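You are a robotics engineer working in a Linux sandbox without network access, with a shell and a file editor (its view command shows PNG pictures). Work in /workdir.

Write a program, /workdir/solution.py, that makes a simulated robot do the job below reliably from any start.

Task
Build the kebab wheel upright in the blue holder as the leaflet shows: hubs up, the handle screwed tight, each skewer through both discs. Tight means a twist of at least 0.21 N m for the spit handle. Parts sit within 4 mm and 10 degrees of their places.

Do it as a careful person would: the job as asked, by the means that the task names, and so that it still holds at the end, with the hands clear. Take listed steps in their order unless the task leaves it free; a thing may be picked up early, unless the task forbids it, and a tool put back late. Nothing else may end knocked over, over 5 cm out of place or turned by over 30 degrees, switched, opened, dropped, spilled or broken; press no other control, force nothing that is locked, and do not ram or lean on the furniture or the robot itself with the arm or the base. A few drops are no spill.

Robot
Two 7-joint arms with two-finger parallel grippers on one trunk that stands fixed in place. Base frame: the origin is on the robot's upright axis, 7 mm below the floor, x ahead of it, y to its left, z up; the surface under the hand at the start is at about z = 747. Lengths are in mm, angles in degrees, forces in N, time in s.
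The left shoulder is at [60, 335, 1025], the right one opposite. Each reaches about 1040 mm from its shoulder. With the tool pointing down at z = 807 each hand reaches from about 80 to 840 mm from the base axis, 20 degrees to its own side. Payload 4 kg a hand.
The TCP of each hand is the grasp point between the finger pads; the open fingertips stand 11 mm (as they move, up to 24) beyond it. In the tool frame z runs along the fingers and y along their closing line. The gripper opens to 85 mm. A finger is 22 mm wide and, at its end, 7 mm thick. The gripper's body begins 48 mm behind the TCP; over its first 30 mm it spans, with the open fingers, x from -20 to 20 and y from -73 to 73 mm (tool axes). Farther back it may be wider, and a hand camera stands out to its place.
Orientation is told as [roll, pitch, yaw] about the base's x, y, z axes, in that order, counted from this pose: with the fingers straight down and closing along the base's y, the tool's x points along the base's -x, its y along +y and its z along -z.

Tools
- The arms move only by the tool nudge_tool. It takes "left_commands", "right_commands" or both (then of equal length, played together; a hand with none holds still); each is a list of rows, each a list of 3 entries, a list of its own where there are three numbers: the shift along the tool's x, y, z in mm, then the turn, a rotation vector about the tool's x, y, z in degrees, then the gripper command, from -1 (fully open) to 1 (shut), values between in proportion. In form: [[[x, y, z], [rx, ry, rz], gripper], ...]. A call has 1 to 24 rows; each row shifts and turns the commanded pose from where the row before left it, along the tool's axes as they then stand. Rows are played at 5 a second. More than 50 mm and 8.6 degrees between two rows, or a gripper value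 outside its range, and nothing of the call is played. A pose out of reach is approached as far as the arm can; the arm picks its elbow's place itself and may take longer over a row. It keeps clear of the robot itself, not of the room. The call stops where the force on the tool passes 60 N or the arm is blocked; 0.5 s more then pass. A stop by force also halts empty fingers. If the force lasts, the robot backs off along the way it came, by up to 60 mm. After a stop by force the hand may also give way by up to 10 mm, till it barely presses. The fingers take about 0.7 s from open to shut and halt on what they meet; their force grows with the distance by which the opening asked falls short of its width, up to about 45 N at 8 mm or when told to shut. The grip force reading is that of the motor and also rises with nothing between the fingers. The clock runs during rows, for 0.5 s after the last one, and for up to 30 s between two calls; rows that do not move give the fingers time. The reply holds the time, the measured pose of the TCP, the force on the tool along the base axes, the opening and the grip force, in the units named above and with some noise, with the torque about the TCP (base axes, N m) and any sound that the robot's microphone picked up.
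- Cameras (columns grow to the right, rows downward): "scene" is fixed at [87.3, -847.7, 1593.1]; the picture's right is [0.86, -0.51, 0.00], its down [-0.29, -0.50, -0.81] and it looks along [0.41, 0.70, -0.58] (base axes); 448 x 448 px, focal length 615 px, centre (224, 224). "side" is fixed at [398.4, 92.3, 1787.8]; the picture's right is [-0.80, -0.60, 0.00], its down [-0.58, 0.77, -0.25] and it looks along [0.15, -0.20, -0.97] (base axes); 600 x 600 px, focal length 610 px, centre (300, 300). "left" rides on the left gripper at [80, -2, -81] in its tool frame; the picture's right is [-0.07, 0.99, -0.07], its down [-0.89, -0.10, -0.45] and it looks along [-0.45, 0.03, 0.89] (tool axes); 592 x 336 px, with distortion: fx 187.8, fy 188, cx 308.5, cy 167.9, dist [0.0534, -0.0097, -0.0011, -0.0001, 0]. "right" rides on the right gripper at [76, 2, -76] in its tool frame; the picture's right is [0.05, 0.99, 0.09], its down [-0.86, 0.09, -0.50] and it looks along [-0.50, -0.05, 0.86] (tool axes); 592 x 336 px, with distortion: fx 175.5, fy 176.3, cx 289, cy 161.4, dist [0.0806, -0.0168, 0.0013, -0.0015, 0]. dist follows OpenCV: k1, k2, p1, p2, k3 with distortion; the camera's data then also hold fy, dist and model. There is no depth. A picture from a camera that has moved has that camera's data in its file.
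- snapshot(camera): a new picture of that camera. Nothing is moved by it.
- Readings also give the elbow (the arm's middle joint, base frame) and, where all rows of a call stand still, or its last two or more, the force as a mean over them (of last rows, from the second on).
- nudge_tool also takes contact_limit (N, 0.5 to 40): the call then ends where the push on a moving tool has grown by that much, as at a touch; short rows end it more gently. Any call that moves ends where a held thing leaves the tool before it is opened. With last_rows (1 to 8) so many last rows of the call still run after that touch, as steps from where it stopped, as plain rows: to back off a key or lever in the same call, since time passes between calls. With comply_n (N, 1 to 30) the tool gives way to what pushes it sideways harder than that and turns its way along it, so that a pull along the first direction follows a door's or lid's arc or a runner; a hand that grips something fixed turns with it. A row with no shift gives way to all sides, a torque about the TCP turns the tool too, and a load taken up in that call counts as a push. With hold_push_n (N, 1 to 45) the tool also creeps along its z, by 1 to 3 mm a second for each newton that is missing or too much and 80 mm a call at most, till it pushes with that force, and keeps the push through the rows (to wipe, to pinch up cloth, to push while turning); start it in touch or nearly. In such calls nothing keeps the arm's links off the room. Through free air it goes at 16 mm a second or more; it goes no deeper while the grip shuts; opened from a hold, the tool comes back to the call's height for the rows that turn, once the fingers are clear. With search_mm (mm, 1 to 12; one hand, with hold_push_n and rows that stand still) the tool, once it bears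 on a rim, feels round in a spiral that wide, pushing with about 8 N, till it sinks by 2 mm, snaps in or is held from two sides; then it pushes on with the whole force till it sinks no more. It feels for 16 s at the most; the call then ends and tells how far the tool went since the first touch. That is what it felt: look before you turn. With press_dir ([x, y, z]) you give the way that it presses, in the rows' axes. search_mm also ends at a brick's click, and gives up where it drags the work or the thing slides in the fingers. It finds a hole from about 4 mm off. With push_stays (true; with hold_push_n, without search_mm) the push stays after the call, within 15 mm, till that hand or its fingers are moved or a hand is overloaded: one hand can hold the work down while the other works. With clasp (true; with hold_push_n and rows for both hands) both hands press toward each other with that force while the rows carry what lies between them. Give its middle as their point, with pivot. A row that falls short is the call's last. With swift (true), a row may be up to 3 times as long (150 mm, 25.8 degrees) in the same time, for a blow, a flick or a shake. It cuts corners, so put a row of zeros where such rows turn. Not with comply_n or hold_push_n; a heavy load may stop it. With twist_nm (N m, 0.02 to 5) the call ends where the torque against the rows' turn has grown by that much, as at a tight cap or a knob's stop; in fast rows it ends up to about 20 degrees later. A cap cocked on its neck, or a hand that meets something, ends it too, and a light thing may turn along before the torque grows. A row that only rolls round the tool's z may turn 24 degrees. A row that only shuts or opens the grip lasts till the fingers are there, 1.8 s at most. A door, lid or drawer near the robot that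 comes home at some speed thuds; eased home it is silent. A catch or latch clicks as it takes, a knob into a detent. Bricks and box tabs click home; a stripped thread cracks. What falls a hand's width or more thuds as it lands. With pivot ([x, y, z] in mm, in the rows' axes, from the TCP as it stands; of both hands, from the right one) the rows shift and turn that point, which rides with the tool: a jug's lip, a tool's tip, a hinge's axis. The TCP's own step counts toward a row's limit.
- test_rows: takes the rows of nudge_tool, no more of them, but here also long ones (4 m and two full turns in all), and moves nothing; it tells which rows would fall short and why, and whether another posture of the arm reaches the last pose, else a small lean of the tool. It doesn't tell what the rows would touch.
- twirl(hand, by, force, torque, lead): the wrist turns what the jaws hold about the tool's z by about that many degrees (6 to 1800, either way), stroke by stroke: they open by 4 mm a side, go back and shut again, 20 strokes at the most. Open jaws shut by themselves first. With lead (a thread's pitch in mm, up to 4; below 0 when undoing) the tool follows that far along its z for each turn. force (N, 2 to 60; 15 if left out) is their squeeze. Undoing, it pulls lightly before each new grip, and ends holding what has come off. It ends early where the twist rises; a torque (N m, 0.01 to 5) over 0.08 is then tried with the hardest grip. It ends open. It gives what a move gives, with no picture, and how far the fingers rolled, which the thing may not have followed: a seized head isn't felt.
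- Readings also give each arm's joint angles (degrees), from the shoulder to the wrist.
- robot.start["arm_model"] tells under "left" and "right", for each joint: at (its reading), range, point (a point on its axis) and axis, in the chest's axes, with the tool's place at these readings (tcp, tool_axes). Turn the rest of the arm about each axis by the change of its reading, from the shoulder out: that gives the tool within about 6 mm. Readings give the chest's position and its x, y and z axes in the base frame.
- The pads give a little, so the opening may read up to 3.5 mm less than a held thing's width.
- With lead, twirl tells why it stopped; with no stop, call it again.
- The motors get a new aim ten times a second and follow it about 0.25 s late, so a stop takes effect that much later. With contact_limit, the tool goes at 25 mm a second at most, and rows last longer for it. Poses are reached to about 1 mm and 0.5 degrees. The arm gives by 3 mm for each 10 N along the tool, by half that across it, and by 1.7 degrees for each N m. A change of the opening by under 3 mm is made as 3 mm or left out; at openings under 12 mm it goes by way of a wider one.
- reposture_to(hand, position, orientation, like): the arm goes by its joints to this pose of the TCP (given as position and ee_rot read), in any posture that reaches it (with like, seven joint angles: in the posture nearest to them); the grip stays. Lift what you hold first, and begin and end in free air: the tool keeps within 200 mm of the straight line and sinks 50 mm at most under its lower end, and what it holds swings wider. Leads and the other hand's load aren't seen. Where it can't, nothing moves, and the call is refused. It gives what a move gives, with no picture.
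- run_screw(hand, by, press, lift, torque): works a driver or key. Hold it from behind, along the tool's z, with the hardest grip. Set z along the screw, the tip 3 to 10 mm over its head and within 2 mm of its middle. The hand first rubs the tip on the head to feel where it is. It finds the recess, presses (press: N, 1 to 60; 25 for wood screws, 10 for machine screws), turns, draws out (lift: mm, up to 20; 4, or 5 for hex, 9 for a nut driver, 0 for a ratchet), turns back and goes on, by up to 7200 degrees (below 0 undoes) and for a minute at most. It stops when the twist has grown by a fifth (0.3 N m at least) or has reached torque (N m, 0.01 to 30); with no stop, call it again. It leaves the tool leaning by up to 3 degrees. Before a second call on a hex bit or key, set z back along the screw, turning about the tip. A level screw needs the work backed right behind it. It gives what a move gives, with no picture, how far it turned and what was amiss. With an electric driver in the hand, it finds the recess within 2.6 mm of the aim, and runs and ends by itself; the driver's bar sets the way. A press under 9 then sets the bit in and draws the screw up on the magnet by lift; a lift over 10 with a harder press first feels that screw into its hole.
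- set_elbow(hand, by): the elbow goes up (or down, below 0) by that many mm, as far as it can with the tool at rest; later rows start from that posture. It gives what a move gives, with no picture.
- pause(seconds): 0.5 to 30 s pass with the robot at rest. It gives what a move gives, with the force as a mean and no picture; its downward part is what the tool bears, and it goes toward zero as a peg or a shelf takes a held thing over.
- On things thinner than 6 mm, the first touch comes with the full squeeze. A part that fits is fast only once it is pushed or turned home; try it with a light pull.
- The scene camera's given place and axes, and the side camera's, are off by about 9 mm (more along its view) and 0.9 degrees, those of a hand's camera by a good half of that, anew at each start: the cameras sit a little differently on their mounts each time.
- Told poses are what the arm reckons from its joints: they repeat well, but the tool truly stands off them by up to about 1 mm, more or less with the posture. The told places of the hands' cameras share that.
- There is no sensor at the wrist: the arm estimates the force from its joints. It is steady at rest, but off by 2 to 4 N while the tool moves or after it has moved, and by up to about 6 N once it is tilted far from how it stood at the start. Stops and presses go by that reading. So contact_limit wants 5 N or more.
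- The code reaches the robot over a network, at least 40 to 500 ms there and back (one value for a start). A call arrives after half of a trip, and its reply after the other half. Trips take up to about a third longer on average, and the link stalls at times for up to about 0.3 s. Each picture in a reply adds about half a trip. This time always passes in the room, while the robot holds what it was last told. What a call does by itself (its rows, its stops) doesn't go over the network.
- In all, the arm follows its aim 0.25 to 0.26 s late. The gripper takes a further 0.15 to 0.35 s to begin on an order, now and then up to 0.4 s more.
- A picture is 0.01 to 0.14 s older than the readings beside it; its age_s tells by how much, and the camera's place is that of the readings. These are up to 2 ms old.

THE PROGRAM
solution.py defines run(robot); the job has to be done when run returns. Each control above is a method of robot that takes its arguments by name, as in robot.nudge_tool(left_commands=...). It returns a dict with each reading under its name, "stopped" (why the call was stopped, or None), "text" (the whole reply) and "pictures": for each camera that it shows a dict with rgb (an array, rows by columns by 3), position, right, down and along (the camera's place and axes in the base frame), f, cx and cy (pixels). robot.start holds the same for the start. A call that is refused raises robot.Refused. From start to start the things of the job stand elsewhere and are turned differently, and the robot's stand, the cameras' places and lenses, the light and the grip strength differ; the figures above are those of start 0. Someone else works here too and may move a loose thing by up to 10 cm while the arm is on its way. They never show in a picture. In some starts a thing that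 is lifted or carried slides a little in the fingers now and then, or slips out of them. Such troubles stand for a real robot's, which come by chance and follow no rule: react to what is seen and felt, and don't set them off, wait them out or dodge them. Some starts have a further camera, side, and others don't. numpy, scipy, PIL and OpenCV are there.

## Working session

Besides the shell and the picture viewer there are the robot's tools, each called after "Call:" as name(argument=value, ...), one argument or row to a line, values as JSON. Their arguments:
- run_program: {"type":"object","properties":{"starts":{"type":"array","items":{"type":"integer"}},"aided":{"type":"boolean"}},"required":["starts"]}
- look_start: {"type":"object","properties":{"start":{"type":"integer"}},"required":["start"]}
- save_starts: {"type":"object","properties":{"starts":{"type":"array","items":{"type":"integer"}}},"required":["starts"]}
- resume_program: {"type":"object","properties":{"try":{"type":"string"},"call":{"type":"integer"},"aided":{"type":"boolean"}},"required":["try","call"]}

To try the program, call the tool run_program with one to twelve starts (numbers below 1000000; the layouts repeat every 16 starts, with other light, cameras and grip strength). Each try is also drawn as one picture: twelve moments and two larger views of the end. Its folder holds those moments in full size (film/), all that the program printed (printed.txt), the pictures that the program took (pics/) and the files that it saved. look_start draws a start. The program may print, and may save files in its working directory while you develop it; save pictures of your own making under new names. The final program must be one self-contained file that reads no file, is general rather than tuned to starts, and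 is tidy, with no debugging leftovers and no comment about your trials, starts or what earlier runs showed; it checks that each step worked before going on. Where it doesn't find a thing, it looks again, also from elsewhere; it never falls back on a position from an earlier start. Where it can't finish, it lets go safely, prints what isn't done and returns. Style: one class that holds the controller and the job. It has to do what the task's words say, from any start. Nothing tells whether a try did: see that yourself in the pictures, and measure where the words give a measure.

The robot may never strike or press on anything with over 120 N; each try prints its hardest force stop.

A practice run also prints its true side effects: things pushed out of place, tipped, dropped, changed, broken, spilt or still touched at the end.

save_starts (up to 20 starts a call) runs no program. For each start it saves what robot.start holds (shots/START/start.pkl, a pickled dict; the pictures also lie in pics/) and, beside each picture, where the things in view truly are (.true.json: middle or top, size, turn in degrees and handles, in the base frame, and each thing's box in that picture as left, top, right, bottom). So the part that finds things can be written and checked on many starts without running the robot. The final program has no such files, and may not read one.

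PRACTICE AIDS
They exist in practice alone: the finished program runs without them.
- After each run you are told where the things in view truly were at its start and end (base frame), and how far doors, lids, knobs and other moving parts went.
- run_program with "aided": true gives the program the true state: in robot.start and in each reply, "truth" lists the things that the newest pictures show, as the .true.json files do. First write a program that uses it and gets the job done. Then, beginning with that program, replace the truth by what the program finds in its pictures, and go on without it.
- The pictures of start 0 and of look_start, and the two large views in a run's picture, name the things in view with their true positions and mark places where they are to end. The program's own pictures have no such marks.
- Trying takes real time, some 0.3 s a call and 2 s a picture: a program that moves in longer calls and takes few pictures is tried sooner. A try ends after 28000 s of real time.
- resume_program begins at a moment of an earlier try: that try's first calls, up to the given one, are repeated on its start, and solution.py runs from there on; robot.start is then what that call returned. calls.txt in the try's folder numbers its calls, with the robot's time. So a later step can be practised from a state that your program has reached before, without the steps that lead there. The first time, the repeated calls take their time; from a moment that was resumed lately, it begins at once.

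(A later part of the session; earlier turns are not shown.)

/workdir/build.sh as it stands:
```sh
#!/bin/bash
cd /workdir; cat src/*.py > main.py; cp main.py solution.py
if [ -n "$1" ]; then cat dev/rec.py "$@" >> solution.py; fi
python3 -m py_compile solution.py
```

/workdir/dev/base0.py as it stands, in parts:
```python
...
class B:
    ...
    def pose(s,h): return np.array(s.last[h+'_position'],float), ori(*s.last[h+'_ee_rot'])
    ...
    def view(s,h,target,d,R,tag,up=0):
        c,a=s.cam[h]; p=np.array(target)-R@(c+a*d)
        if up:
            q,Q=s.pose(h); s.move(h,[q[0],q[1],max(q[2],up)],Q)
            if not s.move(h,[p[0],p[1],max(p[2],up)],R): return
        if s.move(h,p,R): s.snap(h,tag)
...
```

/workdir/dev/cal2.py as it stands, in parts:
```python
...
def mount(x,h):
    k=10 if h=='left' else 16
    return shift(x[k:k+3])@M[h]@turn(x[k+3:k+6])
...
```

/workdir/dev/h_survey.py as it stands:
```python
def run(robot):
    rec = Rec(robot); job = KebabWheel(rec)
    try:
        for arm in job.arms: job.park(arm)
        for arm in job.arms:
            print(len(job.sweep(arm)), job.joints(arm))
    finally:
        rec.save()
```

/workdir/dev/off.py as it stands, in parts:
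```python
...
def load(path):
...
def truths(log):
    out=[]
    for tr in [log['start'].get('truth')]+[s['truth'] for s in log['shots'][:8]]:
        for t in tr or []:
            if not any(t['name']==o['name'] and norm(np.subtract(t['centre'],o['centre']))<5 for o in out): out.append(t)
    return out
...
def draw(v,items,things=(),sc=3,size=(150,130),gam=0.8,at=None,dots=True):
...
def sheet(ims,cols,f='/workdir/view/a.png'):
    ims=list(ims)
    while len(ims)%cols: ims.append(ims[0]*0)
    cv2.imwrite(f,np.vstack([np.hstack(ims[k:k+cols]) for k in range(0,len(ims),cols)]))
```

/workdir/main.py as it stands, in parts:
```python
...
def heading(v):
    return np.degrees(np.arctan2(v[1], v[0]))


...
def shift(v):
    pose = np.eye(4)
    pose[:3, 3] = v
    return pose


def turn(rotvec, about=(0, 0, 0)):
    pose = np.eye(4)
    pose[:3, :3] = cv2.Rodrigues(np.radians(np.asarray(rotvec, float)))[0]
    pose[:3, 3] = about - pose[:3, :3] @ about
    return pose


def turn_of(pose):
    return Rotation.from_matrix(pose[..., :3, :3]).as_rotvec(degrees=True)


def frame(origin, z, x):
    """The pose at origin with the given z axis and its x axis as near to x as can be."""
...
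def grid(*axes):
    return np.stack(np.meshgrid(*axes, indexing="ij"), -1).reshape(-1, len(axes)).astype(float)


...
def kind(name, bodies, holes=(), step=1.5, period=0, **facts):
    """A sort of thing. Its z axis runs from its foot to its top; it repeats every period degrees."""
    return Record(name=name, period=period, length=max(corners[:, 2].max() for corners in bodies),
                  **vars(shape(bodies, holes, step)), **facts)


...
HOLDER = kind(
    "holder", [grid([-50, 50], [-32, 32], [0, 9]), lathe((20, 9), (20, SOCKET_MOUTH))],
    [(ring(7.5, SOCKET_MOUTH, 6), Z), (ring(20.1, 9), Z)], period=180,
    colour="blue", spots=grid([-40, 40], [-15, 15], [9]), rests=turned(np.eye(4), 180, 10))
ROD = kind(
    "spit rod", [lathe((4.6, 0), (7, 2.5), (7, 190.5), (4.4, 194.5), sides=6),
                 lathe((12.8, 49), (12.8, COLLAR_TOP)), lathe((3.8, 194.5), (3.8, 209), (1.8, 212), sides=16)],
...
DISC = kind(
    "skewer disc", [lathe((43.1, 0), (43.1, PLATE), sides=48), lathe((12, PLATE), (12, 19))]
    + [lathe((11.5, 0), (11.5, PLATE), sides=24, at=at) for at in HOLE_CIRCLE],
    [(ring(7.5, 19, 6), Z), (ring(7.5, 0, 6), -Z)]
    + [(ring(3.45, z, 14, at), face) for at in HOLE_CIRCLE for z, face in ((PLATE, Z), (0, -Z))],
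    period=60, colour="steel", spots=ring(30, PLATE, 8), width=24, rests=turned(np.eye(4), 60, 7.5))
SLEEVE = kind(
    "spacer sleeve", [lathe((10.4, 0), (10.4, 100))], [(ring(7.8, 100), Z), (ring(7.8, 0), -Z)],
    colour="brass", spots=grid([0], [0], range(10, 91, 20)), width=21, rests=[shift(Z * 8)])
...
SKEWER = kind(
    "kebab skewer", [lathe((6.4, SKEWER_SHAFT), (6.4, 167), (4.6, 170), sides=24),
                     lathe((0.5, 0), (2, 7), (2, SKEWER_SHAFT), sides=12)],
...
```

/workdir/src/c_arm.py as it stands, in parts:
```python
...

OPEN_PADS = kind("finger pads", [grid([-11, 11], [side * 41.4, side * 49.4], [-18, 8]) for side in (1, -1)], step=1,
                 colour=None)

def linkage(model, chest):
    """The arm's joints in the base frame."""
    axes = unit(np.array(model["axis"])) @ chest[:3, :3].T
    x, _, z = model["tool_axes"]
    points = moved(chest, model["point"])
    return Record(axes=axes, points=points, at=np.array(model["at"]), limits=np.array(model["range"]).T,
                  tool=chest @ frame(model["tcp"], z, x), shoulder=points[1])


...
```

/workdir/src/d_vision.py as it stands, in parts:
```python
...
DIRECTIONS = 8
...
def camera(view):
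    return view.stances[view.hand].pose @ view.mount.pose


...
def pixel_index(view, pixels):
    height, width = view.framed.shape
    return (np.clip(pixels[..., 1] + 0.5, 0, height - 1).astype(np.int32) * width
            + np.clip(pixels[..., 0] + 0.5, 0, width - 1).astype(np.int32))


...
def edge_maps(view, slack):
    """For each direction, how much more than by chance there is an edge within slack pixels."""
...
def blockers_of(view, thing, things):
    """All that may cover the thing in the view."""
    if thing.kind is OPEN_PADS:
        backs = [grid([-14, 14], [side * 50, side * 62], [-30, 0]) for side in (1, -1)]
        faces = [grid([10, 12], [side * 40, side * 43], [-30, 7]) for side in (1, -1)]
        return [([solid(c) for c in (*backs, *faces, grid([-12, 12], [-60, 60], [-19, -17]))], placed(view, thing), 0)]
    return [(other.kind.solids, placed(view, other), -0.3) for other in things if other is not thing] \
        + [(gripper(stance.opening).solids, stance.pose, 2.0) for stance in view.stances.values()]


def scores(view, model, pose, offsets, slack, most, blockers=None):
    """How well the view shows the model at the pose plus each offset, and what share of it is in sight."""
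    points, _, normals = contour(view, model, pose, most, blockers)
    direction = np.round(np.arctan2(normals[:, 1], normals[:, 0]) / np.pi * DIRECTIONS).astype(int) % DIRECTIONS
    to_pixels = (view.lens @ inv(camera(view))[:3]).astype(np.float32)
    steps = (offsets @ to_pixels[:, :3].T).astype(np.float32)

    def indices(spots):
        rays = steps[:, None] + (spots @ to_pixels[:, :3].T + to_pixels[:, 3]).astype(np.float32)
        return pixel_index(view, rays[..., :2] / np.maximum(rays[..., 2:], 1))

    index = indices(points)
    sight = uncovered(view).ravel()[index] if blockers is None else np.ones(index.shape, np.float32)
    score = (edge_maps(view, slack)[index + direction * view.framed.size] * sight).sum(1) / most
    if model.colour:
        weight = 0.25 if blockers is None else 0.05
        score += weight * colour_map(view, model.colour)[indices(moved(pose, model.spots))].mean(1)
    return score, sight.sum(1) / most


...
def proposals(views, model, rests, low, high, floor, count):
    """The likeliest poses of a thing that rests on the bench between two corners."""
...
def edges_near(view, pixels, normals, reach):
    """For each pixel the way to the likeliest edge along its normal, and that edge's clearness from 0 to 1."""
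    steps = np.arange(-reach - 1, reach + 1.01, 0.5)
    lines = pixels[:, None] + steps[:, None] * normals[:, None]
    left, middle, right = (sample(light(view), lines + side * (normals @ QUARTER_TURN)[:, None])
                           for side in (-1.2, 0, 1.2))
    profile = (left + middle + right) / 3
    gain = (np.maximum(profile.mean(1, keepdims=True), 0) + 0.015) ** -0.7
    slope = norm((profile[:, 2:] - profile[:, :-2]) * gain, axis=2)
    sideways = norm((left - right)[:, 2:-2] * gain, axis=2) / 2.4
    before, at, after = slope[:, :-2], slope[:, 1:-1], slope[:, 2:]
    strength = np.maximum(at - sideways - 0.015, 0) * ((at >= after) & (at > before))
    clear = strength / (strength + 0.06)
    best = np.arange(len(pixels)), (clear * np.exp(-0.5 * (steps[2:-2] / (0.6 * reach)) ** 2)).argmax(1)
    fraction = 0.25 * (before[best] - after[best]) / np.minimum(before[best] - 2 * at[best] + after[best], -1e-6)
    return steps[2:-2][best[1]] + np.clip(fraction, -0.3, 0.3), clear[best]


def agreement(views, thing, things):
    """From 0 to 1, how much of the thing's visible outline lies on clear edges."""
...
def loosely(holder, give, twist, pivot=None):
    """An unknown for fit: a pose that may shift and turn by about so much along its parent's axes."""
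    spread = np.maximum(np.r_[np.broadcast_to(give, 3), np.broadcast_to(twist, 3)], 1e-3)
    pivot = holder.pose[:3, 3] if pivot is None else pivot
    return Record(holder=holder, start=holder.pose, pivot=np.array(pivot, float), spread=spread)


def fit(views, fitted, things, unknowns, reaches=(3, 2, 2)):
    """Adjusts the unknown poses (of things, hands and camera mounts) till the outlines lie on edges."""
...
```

View /workdir/view/a.png

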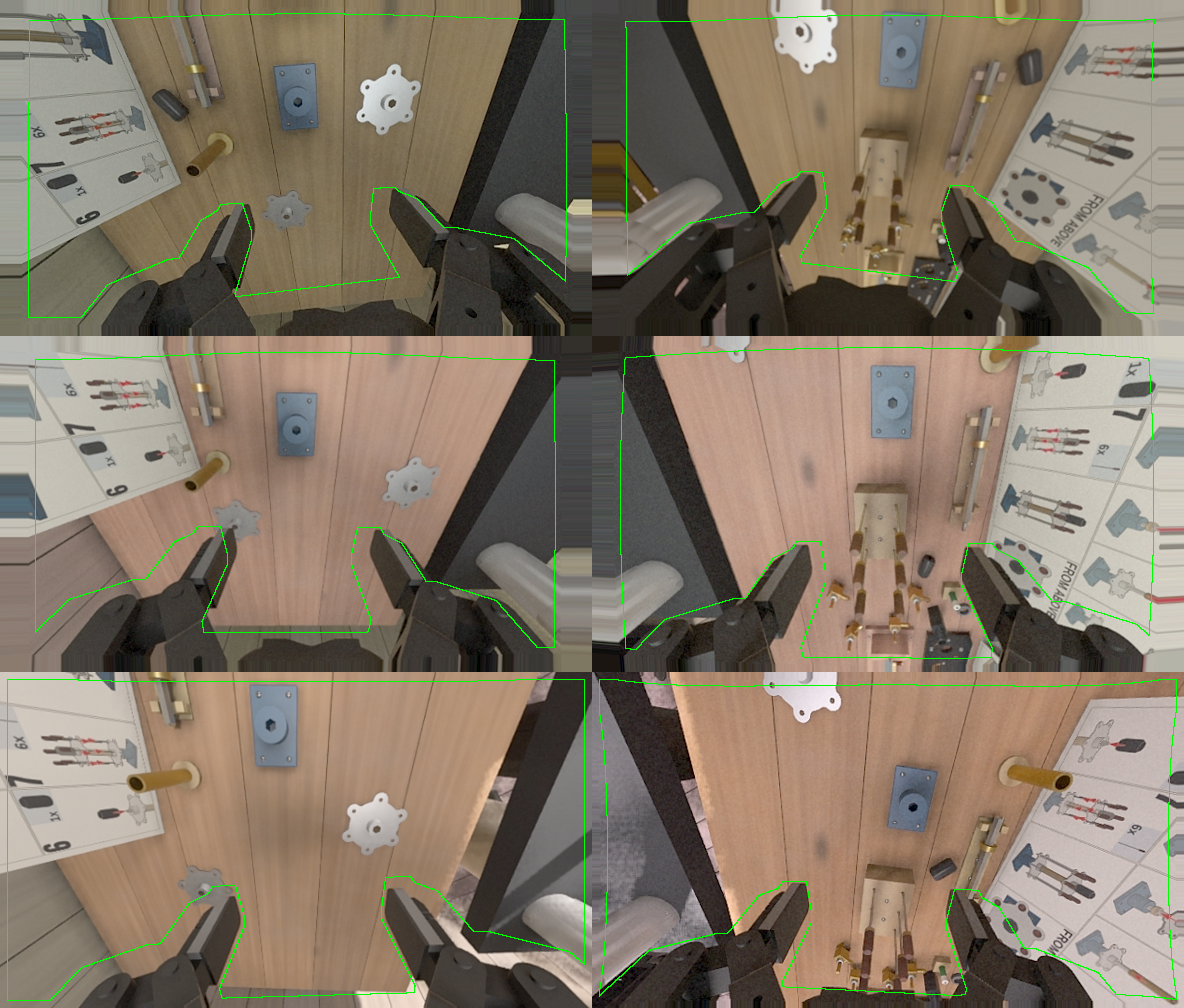

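```bash
cd /workdir && python3 - <<'E'
s=open('src/d_vision.py').read()
s=s.replace('''def scores(view, model''','''def edge_strengths(view, index, normals, slack):
    direction = np.round(np.arctan2(normals[:, 1], normals[:, 0]) / np.pi * DIRECTIONS).astype(int) % DIRECTIONS
    return edge_maps(view, slack)[index + direction * view.framed.size]


def scores(view, model''')
s=s.replace('''    direction = np.round(np.arctan2(normals[:, 1], normals[:, 0]) / np.pi * DIRECTIONS).astype(int) % DIRECTIONS
    to_pixels''','''    to_pixels''').replace("(edge_maps(view, slack)[index + direction * view.framed.size] * sight)","(edge_strengths(view, index, normals, slack) * sight)")
s=s.replace('''    steps = np.arange(-reach - 1, reach + 1.01, 0.5)
''','''    if reach > 4:
        slides = grid(*[range(-reach, reach + 1)] * 2)
        slide = slides[edge_strengths(view, pixel_index(view, pixels + slides[:, None]), normals, 1).sum(1).argmax()]
        way, clearness = edges_near(view, pixels + slide, normals, 3)
        return way + normals @ slide, clearness
    steps = np.arange(-reach - 1, reach + 1.01, 0.5)
''')
s=s.replace("if thing.kind is OPEN_PADS:","if thing.kind.name == \"finger pad\":")
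open('src/d_vision.py','w').write(s)
s=open('src/c_arm.py').read()
a=s.index('OPEN_PADS =');b=s.index('def linkage')
s=s[:a]+'''OPEN_PADS = [kind("finger pad", [grid([-11, 11], [side * 41.4, side * 49.4], [-18, 8])], step=1, colour=None)
             for side in (1, -1)]


'''+s[b:]
open('src/c_arm.py','w').write(s)
E
./build.sh dev/h_survey.py; cat > dev/t1.py <<'E'
exec(open('/workdir/dev/off.py').read())
ims=[];out={}
for k in range(12):
    log,job,views=load(f'005_start{k}');t=time.time();T=truths(log)
    bench=np.mean([x['foot_top_z'][0] for x in T if x['name']in('skewer disc','spit handle','gas valve')])
    P=proposals(views,HOLDER,HOLDER.rests,(330,-360),(870,360),742,3);t1=time.time()-t
    h=Record(kind=HOLDER,pose=P[0],hand=None)
    un=lambda:[loosely(h,10,[0,0,5])]+[loosely(a.mount,3,0.4) for a in job.arms]
    m0=[a.mount.pose for a in job.arms];U=un()
    fit(views,[h],[h],U,(12,10,6,3,2,2))
    print(k,h.pose[:3,3],round(heading(h.pose[:,0]),1),bench,round(agreement(views,h,[h]),2),[((a.mount.pose[:3,3]-m[:3,3]).round(1),turn_of(a.mount.pose@inv(m))) for a,m in zip(job.arms,m0)],round(t1,1),round(time.time()-t,1))
    if k in (2,4,5,8): ims+=[draw(v,[h],[h],sc=3,size=(75,75)) for v in views]
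sheet(ims,8)
E
python3 dev/t1.py
```

```text
0 [568.61  23.39 746.43] 89.4 747.0 0.63 [(array([-3.7, -5.6,  2.3]), array([ 0.74, -0.29,  0.52])), (array([-1.6,  6.1, -2. ]), array([ 0.27, -0.23,  0.45]))] 2.3 2.5
1 [534.85 105.6  745.69] 90.0 741.0 0.61 [(array([-4.3,  2.1,  0.5]), array([ 0.23, -0.4 ,  0.09])), (array([-3.8,  6. , -0.2]), array([-0.02, -0.51,  0.63]))] 2.3 2.5
2 [681.39 -19.   748.9 ] 86.6 743.0 0.68 [(array([-7.7, -2.1,  0.8]), array([-0.37,  0.09, -0.23])), (array([-1.7,  3. , -0.1]), array([-0.03,  0.18, -0.05]))] 2.2 2.5
3 [565.96  28.34 734.38] 90.0 736.0 0.67 [(array([-0.7, -9.1, -1. ]), array([-0.31, -0.3 , -0.14])), (array([-2.1,  4.2,  0.1]), array([ 0.02,  0.26, -0.46]))] 2.2 2.4
4 [558.06 -26.19 756.66] 88.7 743.0 0.64 [(array([-1.6,  8.8, -2.5]), array([-0.08,  0.31, -0.38])), (array([-4.1,  2.8,  3.7]), array([-0.17, -0.2 ,  0.54]))] 2.1 2.3
5 [629.25  52.77 754.97] 87.1 738.0 0.61 [(array([-8.3, -7.7,  0.5]), array([ 0.31, -0.3 ,  0.65])), (array([-9.8, -1.3,  0.9]), array([ 0.23, -0.21, -0.35]))] 2.1 2.4
6 [558.77 -86.97 754.23] 85.9 746.0 0.65 [(array([-2.8,  2.7,  6.2]), array([-0.15, -0.12,  0.55])), (array([-1.2,  5.3, -5.3]), array([-0.06, -0.04, -0.46]))] 2.0 2.2
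7 [591.67  57.33 744.51] 93.7 743.0 0.62 [(array([-4.7,  2.5,  3.2]), array([ 0.11, -0.43, -0.36])), (array([ 1.3,  2. , -3. ]), array([-0.22, -0.03,  0.17]))] 2.0 2.2
8 [557.14  83.86 753.7 ] 89.5 747.0 0.56 [(array([-1.6, -0.8,  0.4]), array([-0.1 ,  0.18,  0.51])), (array([-9.1, -2.2,  0.6]), array([-0.08,  0.28,  0.54]))] 2.0 2.2
9 [598.06 -55.87 740.16] 84.5 746.0 0.67 [(array([3.2, 1.7, 2.9]), array([ 0.52, -0.19,  0.29])), (array([ 2.8,  2.8, -3.4]), array([-0.26,  0.09,  0.45]))] 2.0 2.2
10 [635.79  95.63 748.27] 94.2 748.0 0.64 [(array([-3. , -3. , -3.6]), array([-0.12, -0.12, -0.25])), (array([-5.7,  2.2,  4.6]), array([0.37, 0.01, 0.32]))] 1.9 2.1
11 [605.72  71.09 744.82] 95.4 737.0 0.6 [(array([ 2.9, -2. , -2.4]), array([-0.08,  0.32,  0.15])), (array([-4.2,  4.7,  2.6]), array([ 0.06, -0.03,  0.29]))] 1.9 2.1
```

View /workdir/view/a.png

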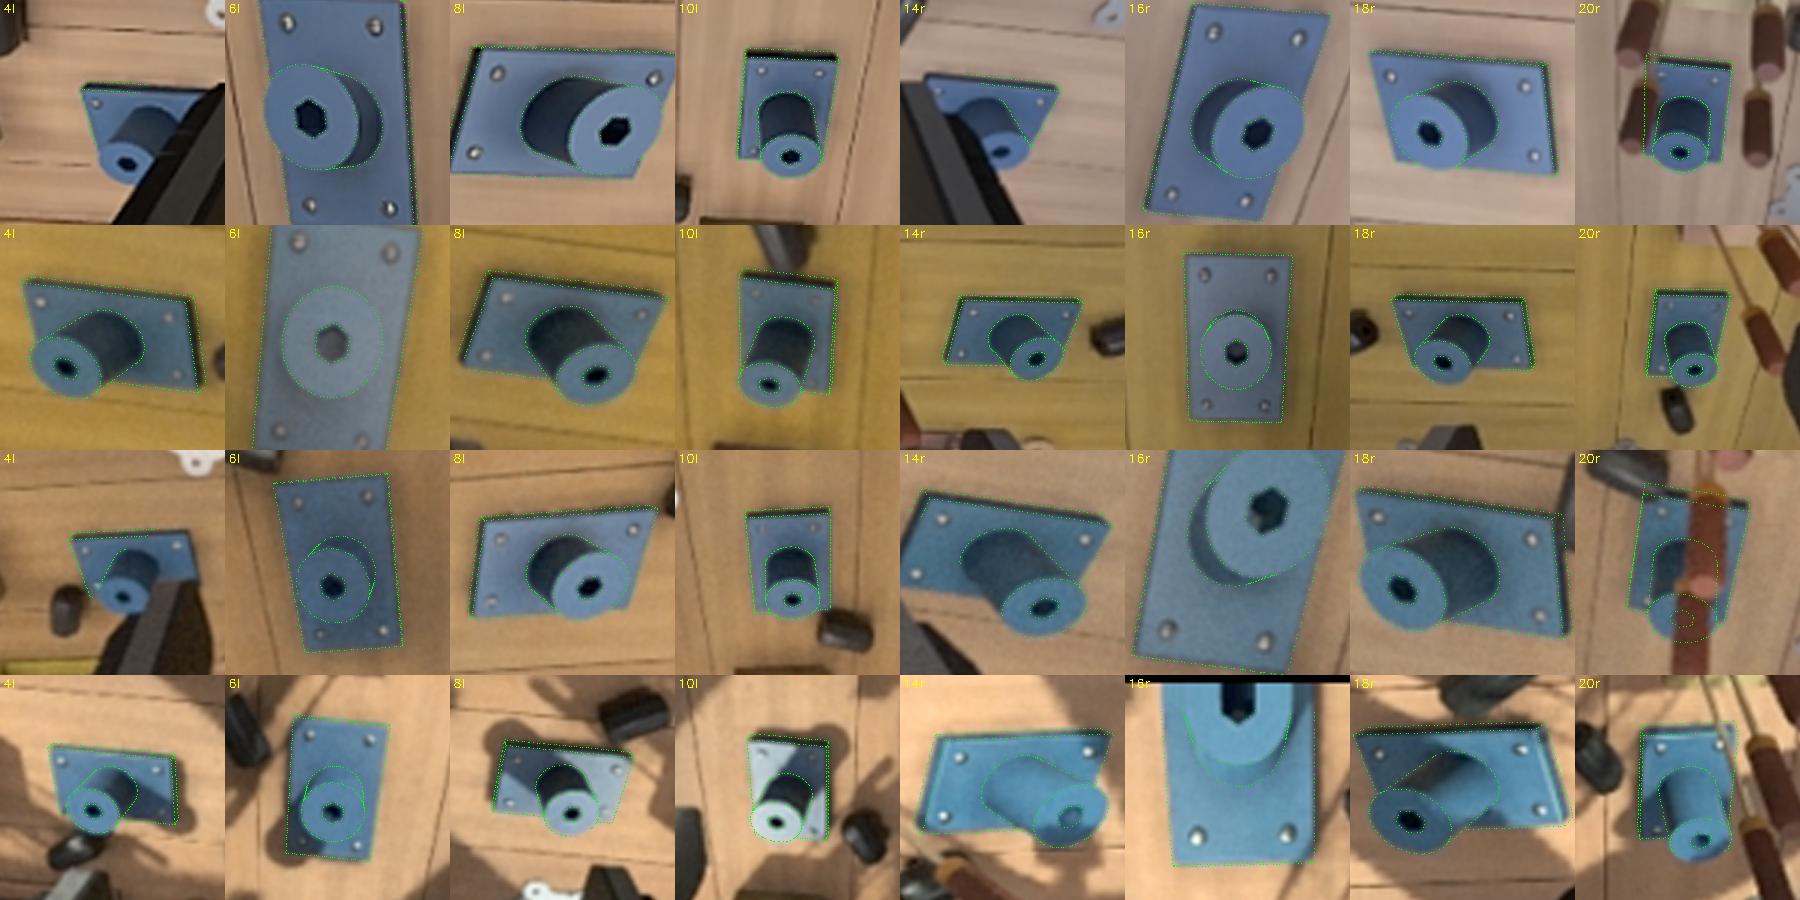

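```bash
cd /workdir && cat > dev/t2.py <<'E'
exec(open('/workdir/dev/off.py').read())
ims=[];out={};E=[]
for k in range(12):
    log,job,views=load(f'005_start{k}');t=time.time();T=truths(log)
    bench=np.mean([x['centre'][2]-{'skewer disc':9.5,'spit handle':14,'gas valve':32,'spacer sleeve':58,'spit rod':24.7,'kebab skewer':91}[n] for n,x in {x['name']:x for x in T if 'igniter' not in x['name']}.items()])
    P=proposals(views,HOLDER,HOLDER.rests,(330,-360),(870,360),742,1)
    h=Record(kind=HOLDER,pose=shift(Z*(bench-742))@P[0],hand=None)
    m0=[a.mount.pose for a in job.arms];U=[loosely(h,[10,10,0],[0,0,5])]+[loosely(a.mount,[6,6,12],0.5) for a in job.arms]
    fit(views,[h],[h],U,(16,12,6,3,2))
    D=[Record(kind=DISC,pose=shift([*x['centre'][:2],bench])@turn(Z*x['yaw']),hand=None) for x in T if x['name']=='skewer disc'];d0=[d.pose for d in D]
    U+=[loosely(d,[5,5,0],[0,0,5]) for d in D]+[loosely(v.stances[v.hand],0.4,0.04) for v in views]
    fit(views,[h]+D,[h]+D,U,(3,2,2))
    line=f'{k} {bench:.1f} {[d.pose[:2,3]-e[:2,3] for d,e in zip(D,d0)]} '
    for a,m in zip(job.arms,m0):
        V=[v for v in views if v.hand==a.name]
        pads=[Record(kind=p,pose=np.eye(4),hand=a.name) for p in OPEN_PADS]
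        if k in (0,3,5,8): ims+=[draw(V[1],[p],sc=5,size=(88,80)) for p in pads]
        fit(V,pads,[],[loosely(p,[0,3,3],0) for p in pads],(6,3,2))
        line+=f'| {a.mount.pose[:3,3]-m[:3,3]} {pads[0].pose[1:3,3]} {pads[1].pose[1:3,3]}';E.append(np.r_[pads[0].pose[1:3,3],pads[1].pose[1:3,3]])
    print(line.replace('array',''));out[k]=dict(bench=bench,holder=h.pose,mounts=[a.mount.pose for a in job.arms])
E=np.array(E);print(E[::2].mean(0),E[::2].std(0),E[1::2].mean(0),E[1::2].std(0))
pickle.dump(out,open('dev/cal5.pkl','wb'))
sheet(ims,4)
E
python3 dev/t2.py
```

```text
Traceback (most recent call last):
  File "/workdir/dev/t2.py", line 5, in <module>
    bench=np.mean([x['centre'][2]-{'skewer disc':9.5,'spit handle':14,'gas valve':32,'spacer sleeve':58,'spit rod':24.7,'kebab skewer':91}[n] for n,x in {x['name']:x for x in T if 'igniter' not in x['name']}.items()])
                                  ~~~~~~~~~~~~~~~~~~~~~~~~~~~~~~~~~~~~~~~~~~~~~~~~~~~~~~~~~~~~~~~~~~~~~~~~~~~~~~~~~~~~~~~~~~~~~~~~~~~~~~~~^^^
KeyError: 'leaflet'
```

View /workdir/view/a.png

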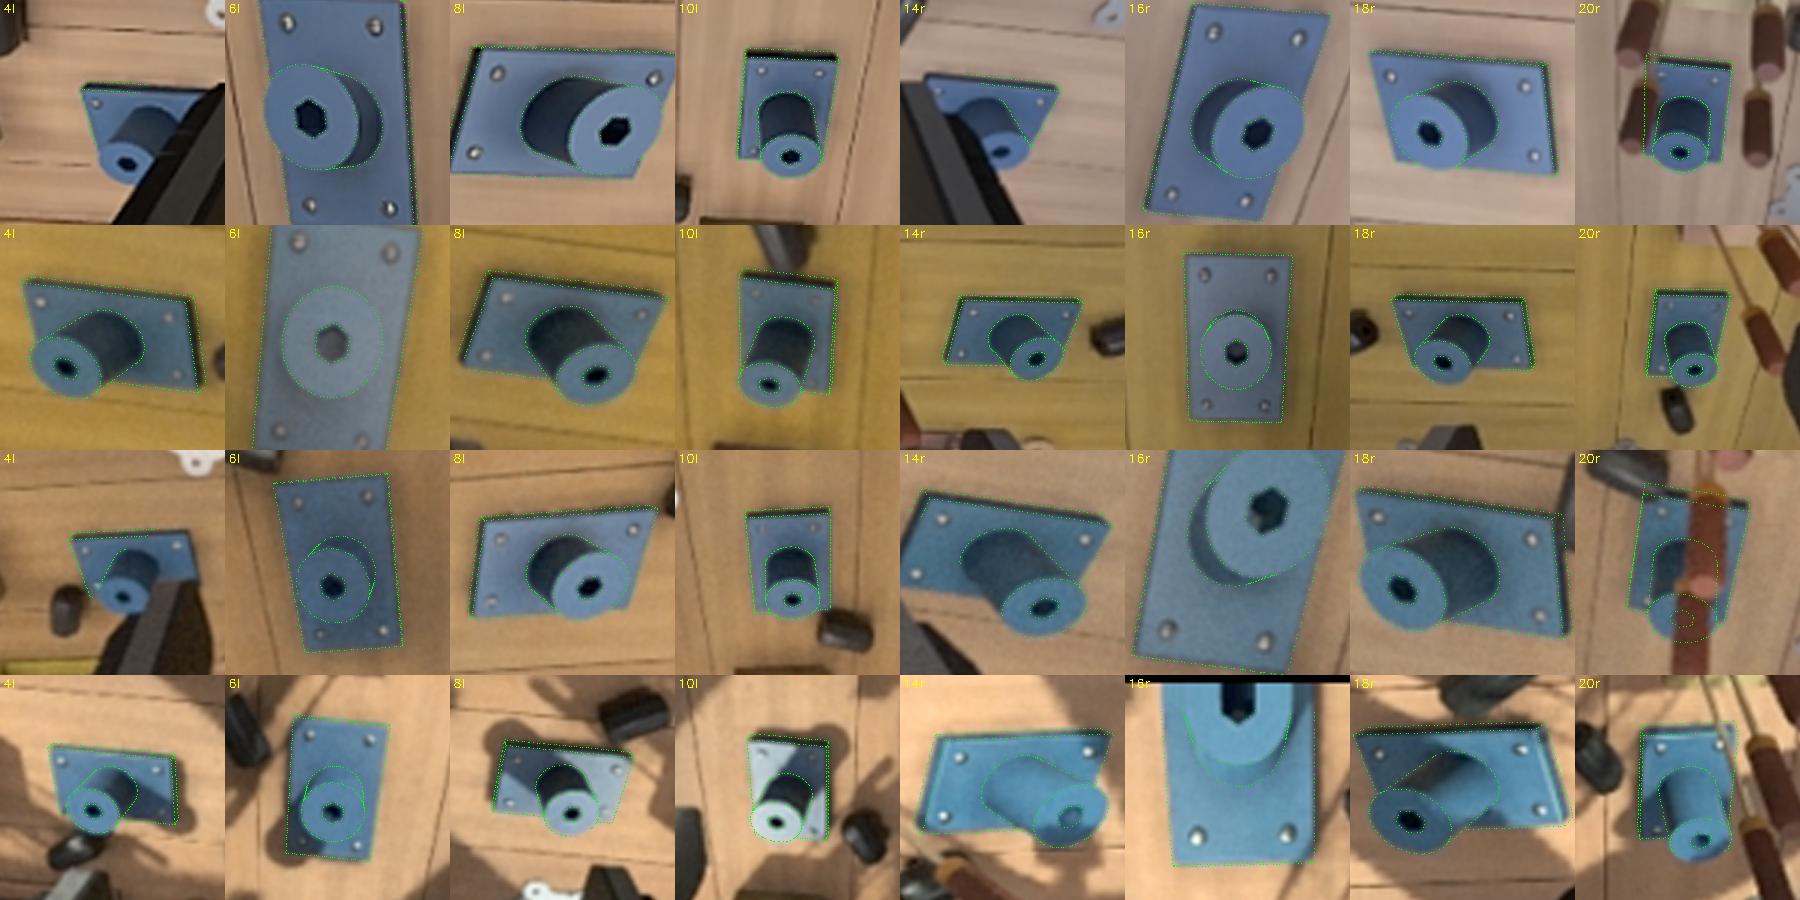

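```bash
cd /workdir && python3 - <<'E'
exec(open('/workdir/dev/off.py').read())
seen={}
for k in range(12):
    log=pickle.load(open(f'runs/005_start{k}/log.pkl','rb'))
    for x in truths(log): seen.setdefault(x['name'],[]).append((k,x['centre'],x['size'],x['yaw']))
for n,v in seen.items(): print(n,len(v),v[:2])
E
sed -i "s/if 'igniter' not in x\['name'\]/if x['name'][:3] in ('ske','spi','gas','spa','keb')/" dev/t2.py; python3 dev/t2.py
```

```text
spit rod 12 [(0, [707.0, -84.0, 772.0], [26.0, 26.0, 212.0], -1.0), (1, [676.0, 0.0, 765.0], [26.0, 26.0, 212.0], 0.0)]
skewer disc 24 [(0, [414.0, 43.0, 757.0], [113.0, 106.0, 19.0], 84.0), (0, [618.0, 257.0, 757.0], [113.0, 106.0, 19.0], -114.0)]
spacer sleeve 12 [(0, [714.0, 87.0, 805.0], [22.0, 22.0, 100.0], -91.0), (1, [680.0, 171.0, 799.0], [22.0, 22.0, 100.0], -90.0)]
kebab skewer 72 [(0, [527.0, -125.0, 838.0], [13.0, 13.0, 170.0], -91.0), (0, [577.0, -126.0, 838.0], [13.0, 13.0, 170.0], -91.0)]
spit handle 12 [(0, [766.0, 14.0, 761.0], [28.0, 28.0, 45.0], -58.0), (1, [465.0, 126.0, 755.0], [28.0, 28.0, 45.0], 73.0)]
gas valve 47 [(0, [483.0, -364.0, 779.0], [22.0, 51.0, 64.0], -38.0), (0, [615.0, -348.0, 779.0], [22.0, 51.0, 64.0], -100.0)]
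igniter cell 12 [(0, [710.0, -358.0, 776.0], [14.0, 14.0, 50.0], -91.0), (1, [682.0, -274.0, 770.0], [14.0, 14.0, 50.0], -90.0)]
leaflet 12 [(0, [902.0, -56.0, 880.0], [420.0, 193.0, 265.0], -92.0), (1, [869.0, 123.0, 874.0], [420.0, 193.0, 265.0], -88.0)]
igniter button 8 [(0, [801.0, -331.0, 760.0], [29.0, 29.0, 25.0], -58.0), (1, [804.0, -311.0, 753.0], [29.0, 29.0, 25.0], -134.0)]
igniter module 10 [(0, [738.0, -414.0, 784.0], [40.0, 28.0, 74.0], -115.0), (1, [662.0, -370.0, 778.0], [40.0, 28.0, 74.0], -49.0)]
knurled lock nut 4 [(3, [753.0, -418.0, 741.0], [34.0, 32.0, 10.0], -68.0), (4, [814.0, -452.0, 748.0], [34.0, 32.0, 10.0], -50.0)]
0 747.1 [([0.74, 1.14]), ([ 0.01, -3.54])] | [0.5  3.96 5.16] [3.12 3.23] [1.67 2.68]| [-0.74  3.64  1.28] [-0.3   6.29] [-1.15  6.14]
1 740.8 [([-1.92,  0.27]), ([-0.42,  1.15])] | [-1.65  2.74  3.48] [ 1.12 -0.04] [-0.37 -0.57]| [1.38 0.52 2.51] [-0.81  5.01] [-1.58 -5.57]
2 743.1 [([-0.03, -0.33]), ([-0.56, -0.68])] | [-3.25 -0.03  3.79] [ 0.88 -3.54] [-0.06  2.47]| [-1.66  4.12  4.36] [-0.21 -0.19] [0.8  0.13]
3 735.8 [([ 0.52, -0.49]), ([1.95, 0.01])] | [2.59 2.13 0.33] [-5.96 -5.58] [ 3.56 -0.27]| [-2.95 -4.11 -0.69] [-4.16 -2.46] [-3.02  1.81]
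4 743.1 [([-1.55, -0.28]), ([ 0.68, -0.96])] | [ 2.31  0.75 -3.77] [-2.57 -2.53] [ 2.11 -3.47]| [-0.98  0.17  4.03] [ 2.54 -4.9 ] [ 2.13 -1.15]
5 737.8 [([ 2.45, -0.98]), ([0.08, 0.93])] | [-2.67  0.06 -2.22] [-5.97 -0.34] [ 5.05 -7.86]| [-1.54  2.73  2.55] [-0.97  1.12] [-3.17 -0.97]
6 746.1 [([-1.07,  0.51]), ([-1.27, -0.33])] | [1.51 4.13 5.  ] [-0.81 -4.06] [-1.47 -4.23]| [-1.04 -2.74 -0.61] [-3.22 -1.78] [-4.23  2.11]
7 743.1 [([ 0.59, -0.83]), ([-0.93, -2.26])] | [-1.93  0.82 -2.28] [-0.38 -1.78] [0.65 1.82]| [-0.77  3.68  0.28] [-0.09  0.47] [2.49 0.63]
8 746.8 [([ 1.3 , -1.43]), ([-0.83, -1.04])] | [-2.6  -0.87  8.36] [0.98 2.3 ] [0.43 1.27]| [-2.73 -1.25  1.86] [2.99 4.63] [-1.94  6.45]
9 746.1 [([-0.97, -0.29]), ([1.88, 0.42])] | [ 5.5   2.16 -4.47] [1.33 0.09] [-0.34  0.53]| [ 1.39  1.97 -1.98] [-0.51  7.26] [0.58 5.94]
10 748.1 [([0.06, 0.23]), ([ 0.07, -0.84])] | [-2.07 -5.67 -5.28] [-0.05 -0.87] [ 0.18 -1.39]| [-2.19  1.26  2.19] [1.64 1.59] [-2.2   2.24]
11 736.8 [([-0.28,  1.88]), ([-0.13,  2.44])] | [0.58 0.43 3.79] [ 0.3  -4.12] [2.81 1.74]| [-1.38  2.14  0.18] [ 1.81 -2.63] [-0.91 -4.25]
[-0.67 -1.44  1.19 -0.61] [2.71 2.56 1.82 3.04] [-0.11  1.2  -1.02  1.13] [2.06 3.72 2.03 3.7 ]
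```

```bash
cd /workdir && python3 - <<'E'
exec(open('/workdir/dev/off.py').read())
for k in (1,5):
    log,job,views=load(f'005_start{k}')
    for s,v in zip(log['shots'],views):
        p=s['pic'];told=frame(p['position'],p['along'],p['right']);d=inv(camera(v))@told
        print(k,v.hand,d[:3,3],turn_of(d),p.get('age_s'),p['f'],p['cx'],p['cy'],p['dist'],p.get('model'))
print(pickle.load(open('dev/cal2.pkl','rb'))['x'][10:28])
E
```

```text
1 left [-0.41  0.26  0.21] [-0.02  0.01 -0.08] 0.044 162.9 296.9 167.8 [ 0.03 -0.    0.    0.    0.  ] radial
1 left [-0.16  0.37  0.22] [ 0.03  0.09 -0.01] 0.017 162.9 296.9 167.8 [ 0.03 -0.    0.    0.    0.  ] radial
1 left [0.18 0.09 0.25] [-0.12  0.1   0.11] 0.025 162.9 296.9 167.8 [ 0.03 -0.    0.    0.    0.  ] radial
1 left [0.07 0.1  0.26] [-0.08  0.01 -0.03] 0.044 162.9 296.9 167.8 [ 0.03 -0.    0.    0.    0.  ] radial
1 right [-0.24  0.14 -0.28] [-0.08 -0.06 -0.04] 0.046 194.2 298.8 165.3 [ 0.04 -0.02 -0.   -0.    0.  ] radial
1 right [0.05 0.03 0.05] [-0.16  0.01 -0.03] 0.025 194.2 298.8 165.3 [ 0.04 -0.02 -0.   -0.    0.  ] radial
1 right [0.05 0.12 0.05] [-0.13  0.03  0.04] 0.014 194.2 298.8 165.3 [ 0.04 -0.02 -0.   -0.    0.  ] radial
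1 right [-0.15 -0.05  0.17] [-0.02  0.11 -0.02] 0.033 194.2 298.8 165.3 [ 0.04 -0.02 -0.   -0.    0.  ] radial
5 left [-0.08 -0.45 -0.59] [-0.07 -0.03  0.03] 0.046 171.3 313.8 160.4 [ 0.1  -0.02  0.    0.    0.  ] radial
5 left [ 0.23 -0.25 -0.24] [-0.12 -0.01  0.07] 0.04 171.3 313.8 160.4 [ 0.1  -0.02  0.    0.    0.  ] radial
5 left [ 0.02 -0.36 -0.5 ] [-0.18 -0.08 -0.03] 0.035 171.3 313.8 160.4 [ 0.1  -0.02  0.    0.    0.  ] radial
5 left [ 0.12  0.01 -0.24] [-0.03 -0.12 -0.05] 0.026 171.3 313.8 160.4 [ 0.1  -0.02  0.    0.    0.  ] radial
5 right [-0.18 -0.3  -0.02] [-0.01 -0.03 -0.01] 0.035 229.2 295.2 166.9 [ 0.09 -0.05 -0.   -0.    0.  ] radial
5 right [-0.25  0.09 -0.27] [-0.03 -0.09 -0.05] 0.026 229.2 295.2 166.9 [ 0.09 -0.05 -0.   -0.    0.  ] radial
5 right [-0.52  0.13 -0.13] [-0.13 -0.16 -0.08] 0.037 229.2 295.2 166.9 [ 0.09 -0.05 -0.   -0.    0.  ] radial
5 right [-0.39 -0.08 -0.06] [-0.13 -0.06  0.04] 0.031 229.2 295.2 166.9 [ 0.09 -0.05 -0.   -0.    0.  ] radial
[-2.29  3.13  4.71 -0.54 -0.58 -0.25 -2.93  4.94  4.15 -0.44 -0.14  0.32  0.3  -0.14 -0.03 -0.01  0.02 -0.63]
```

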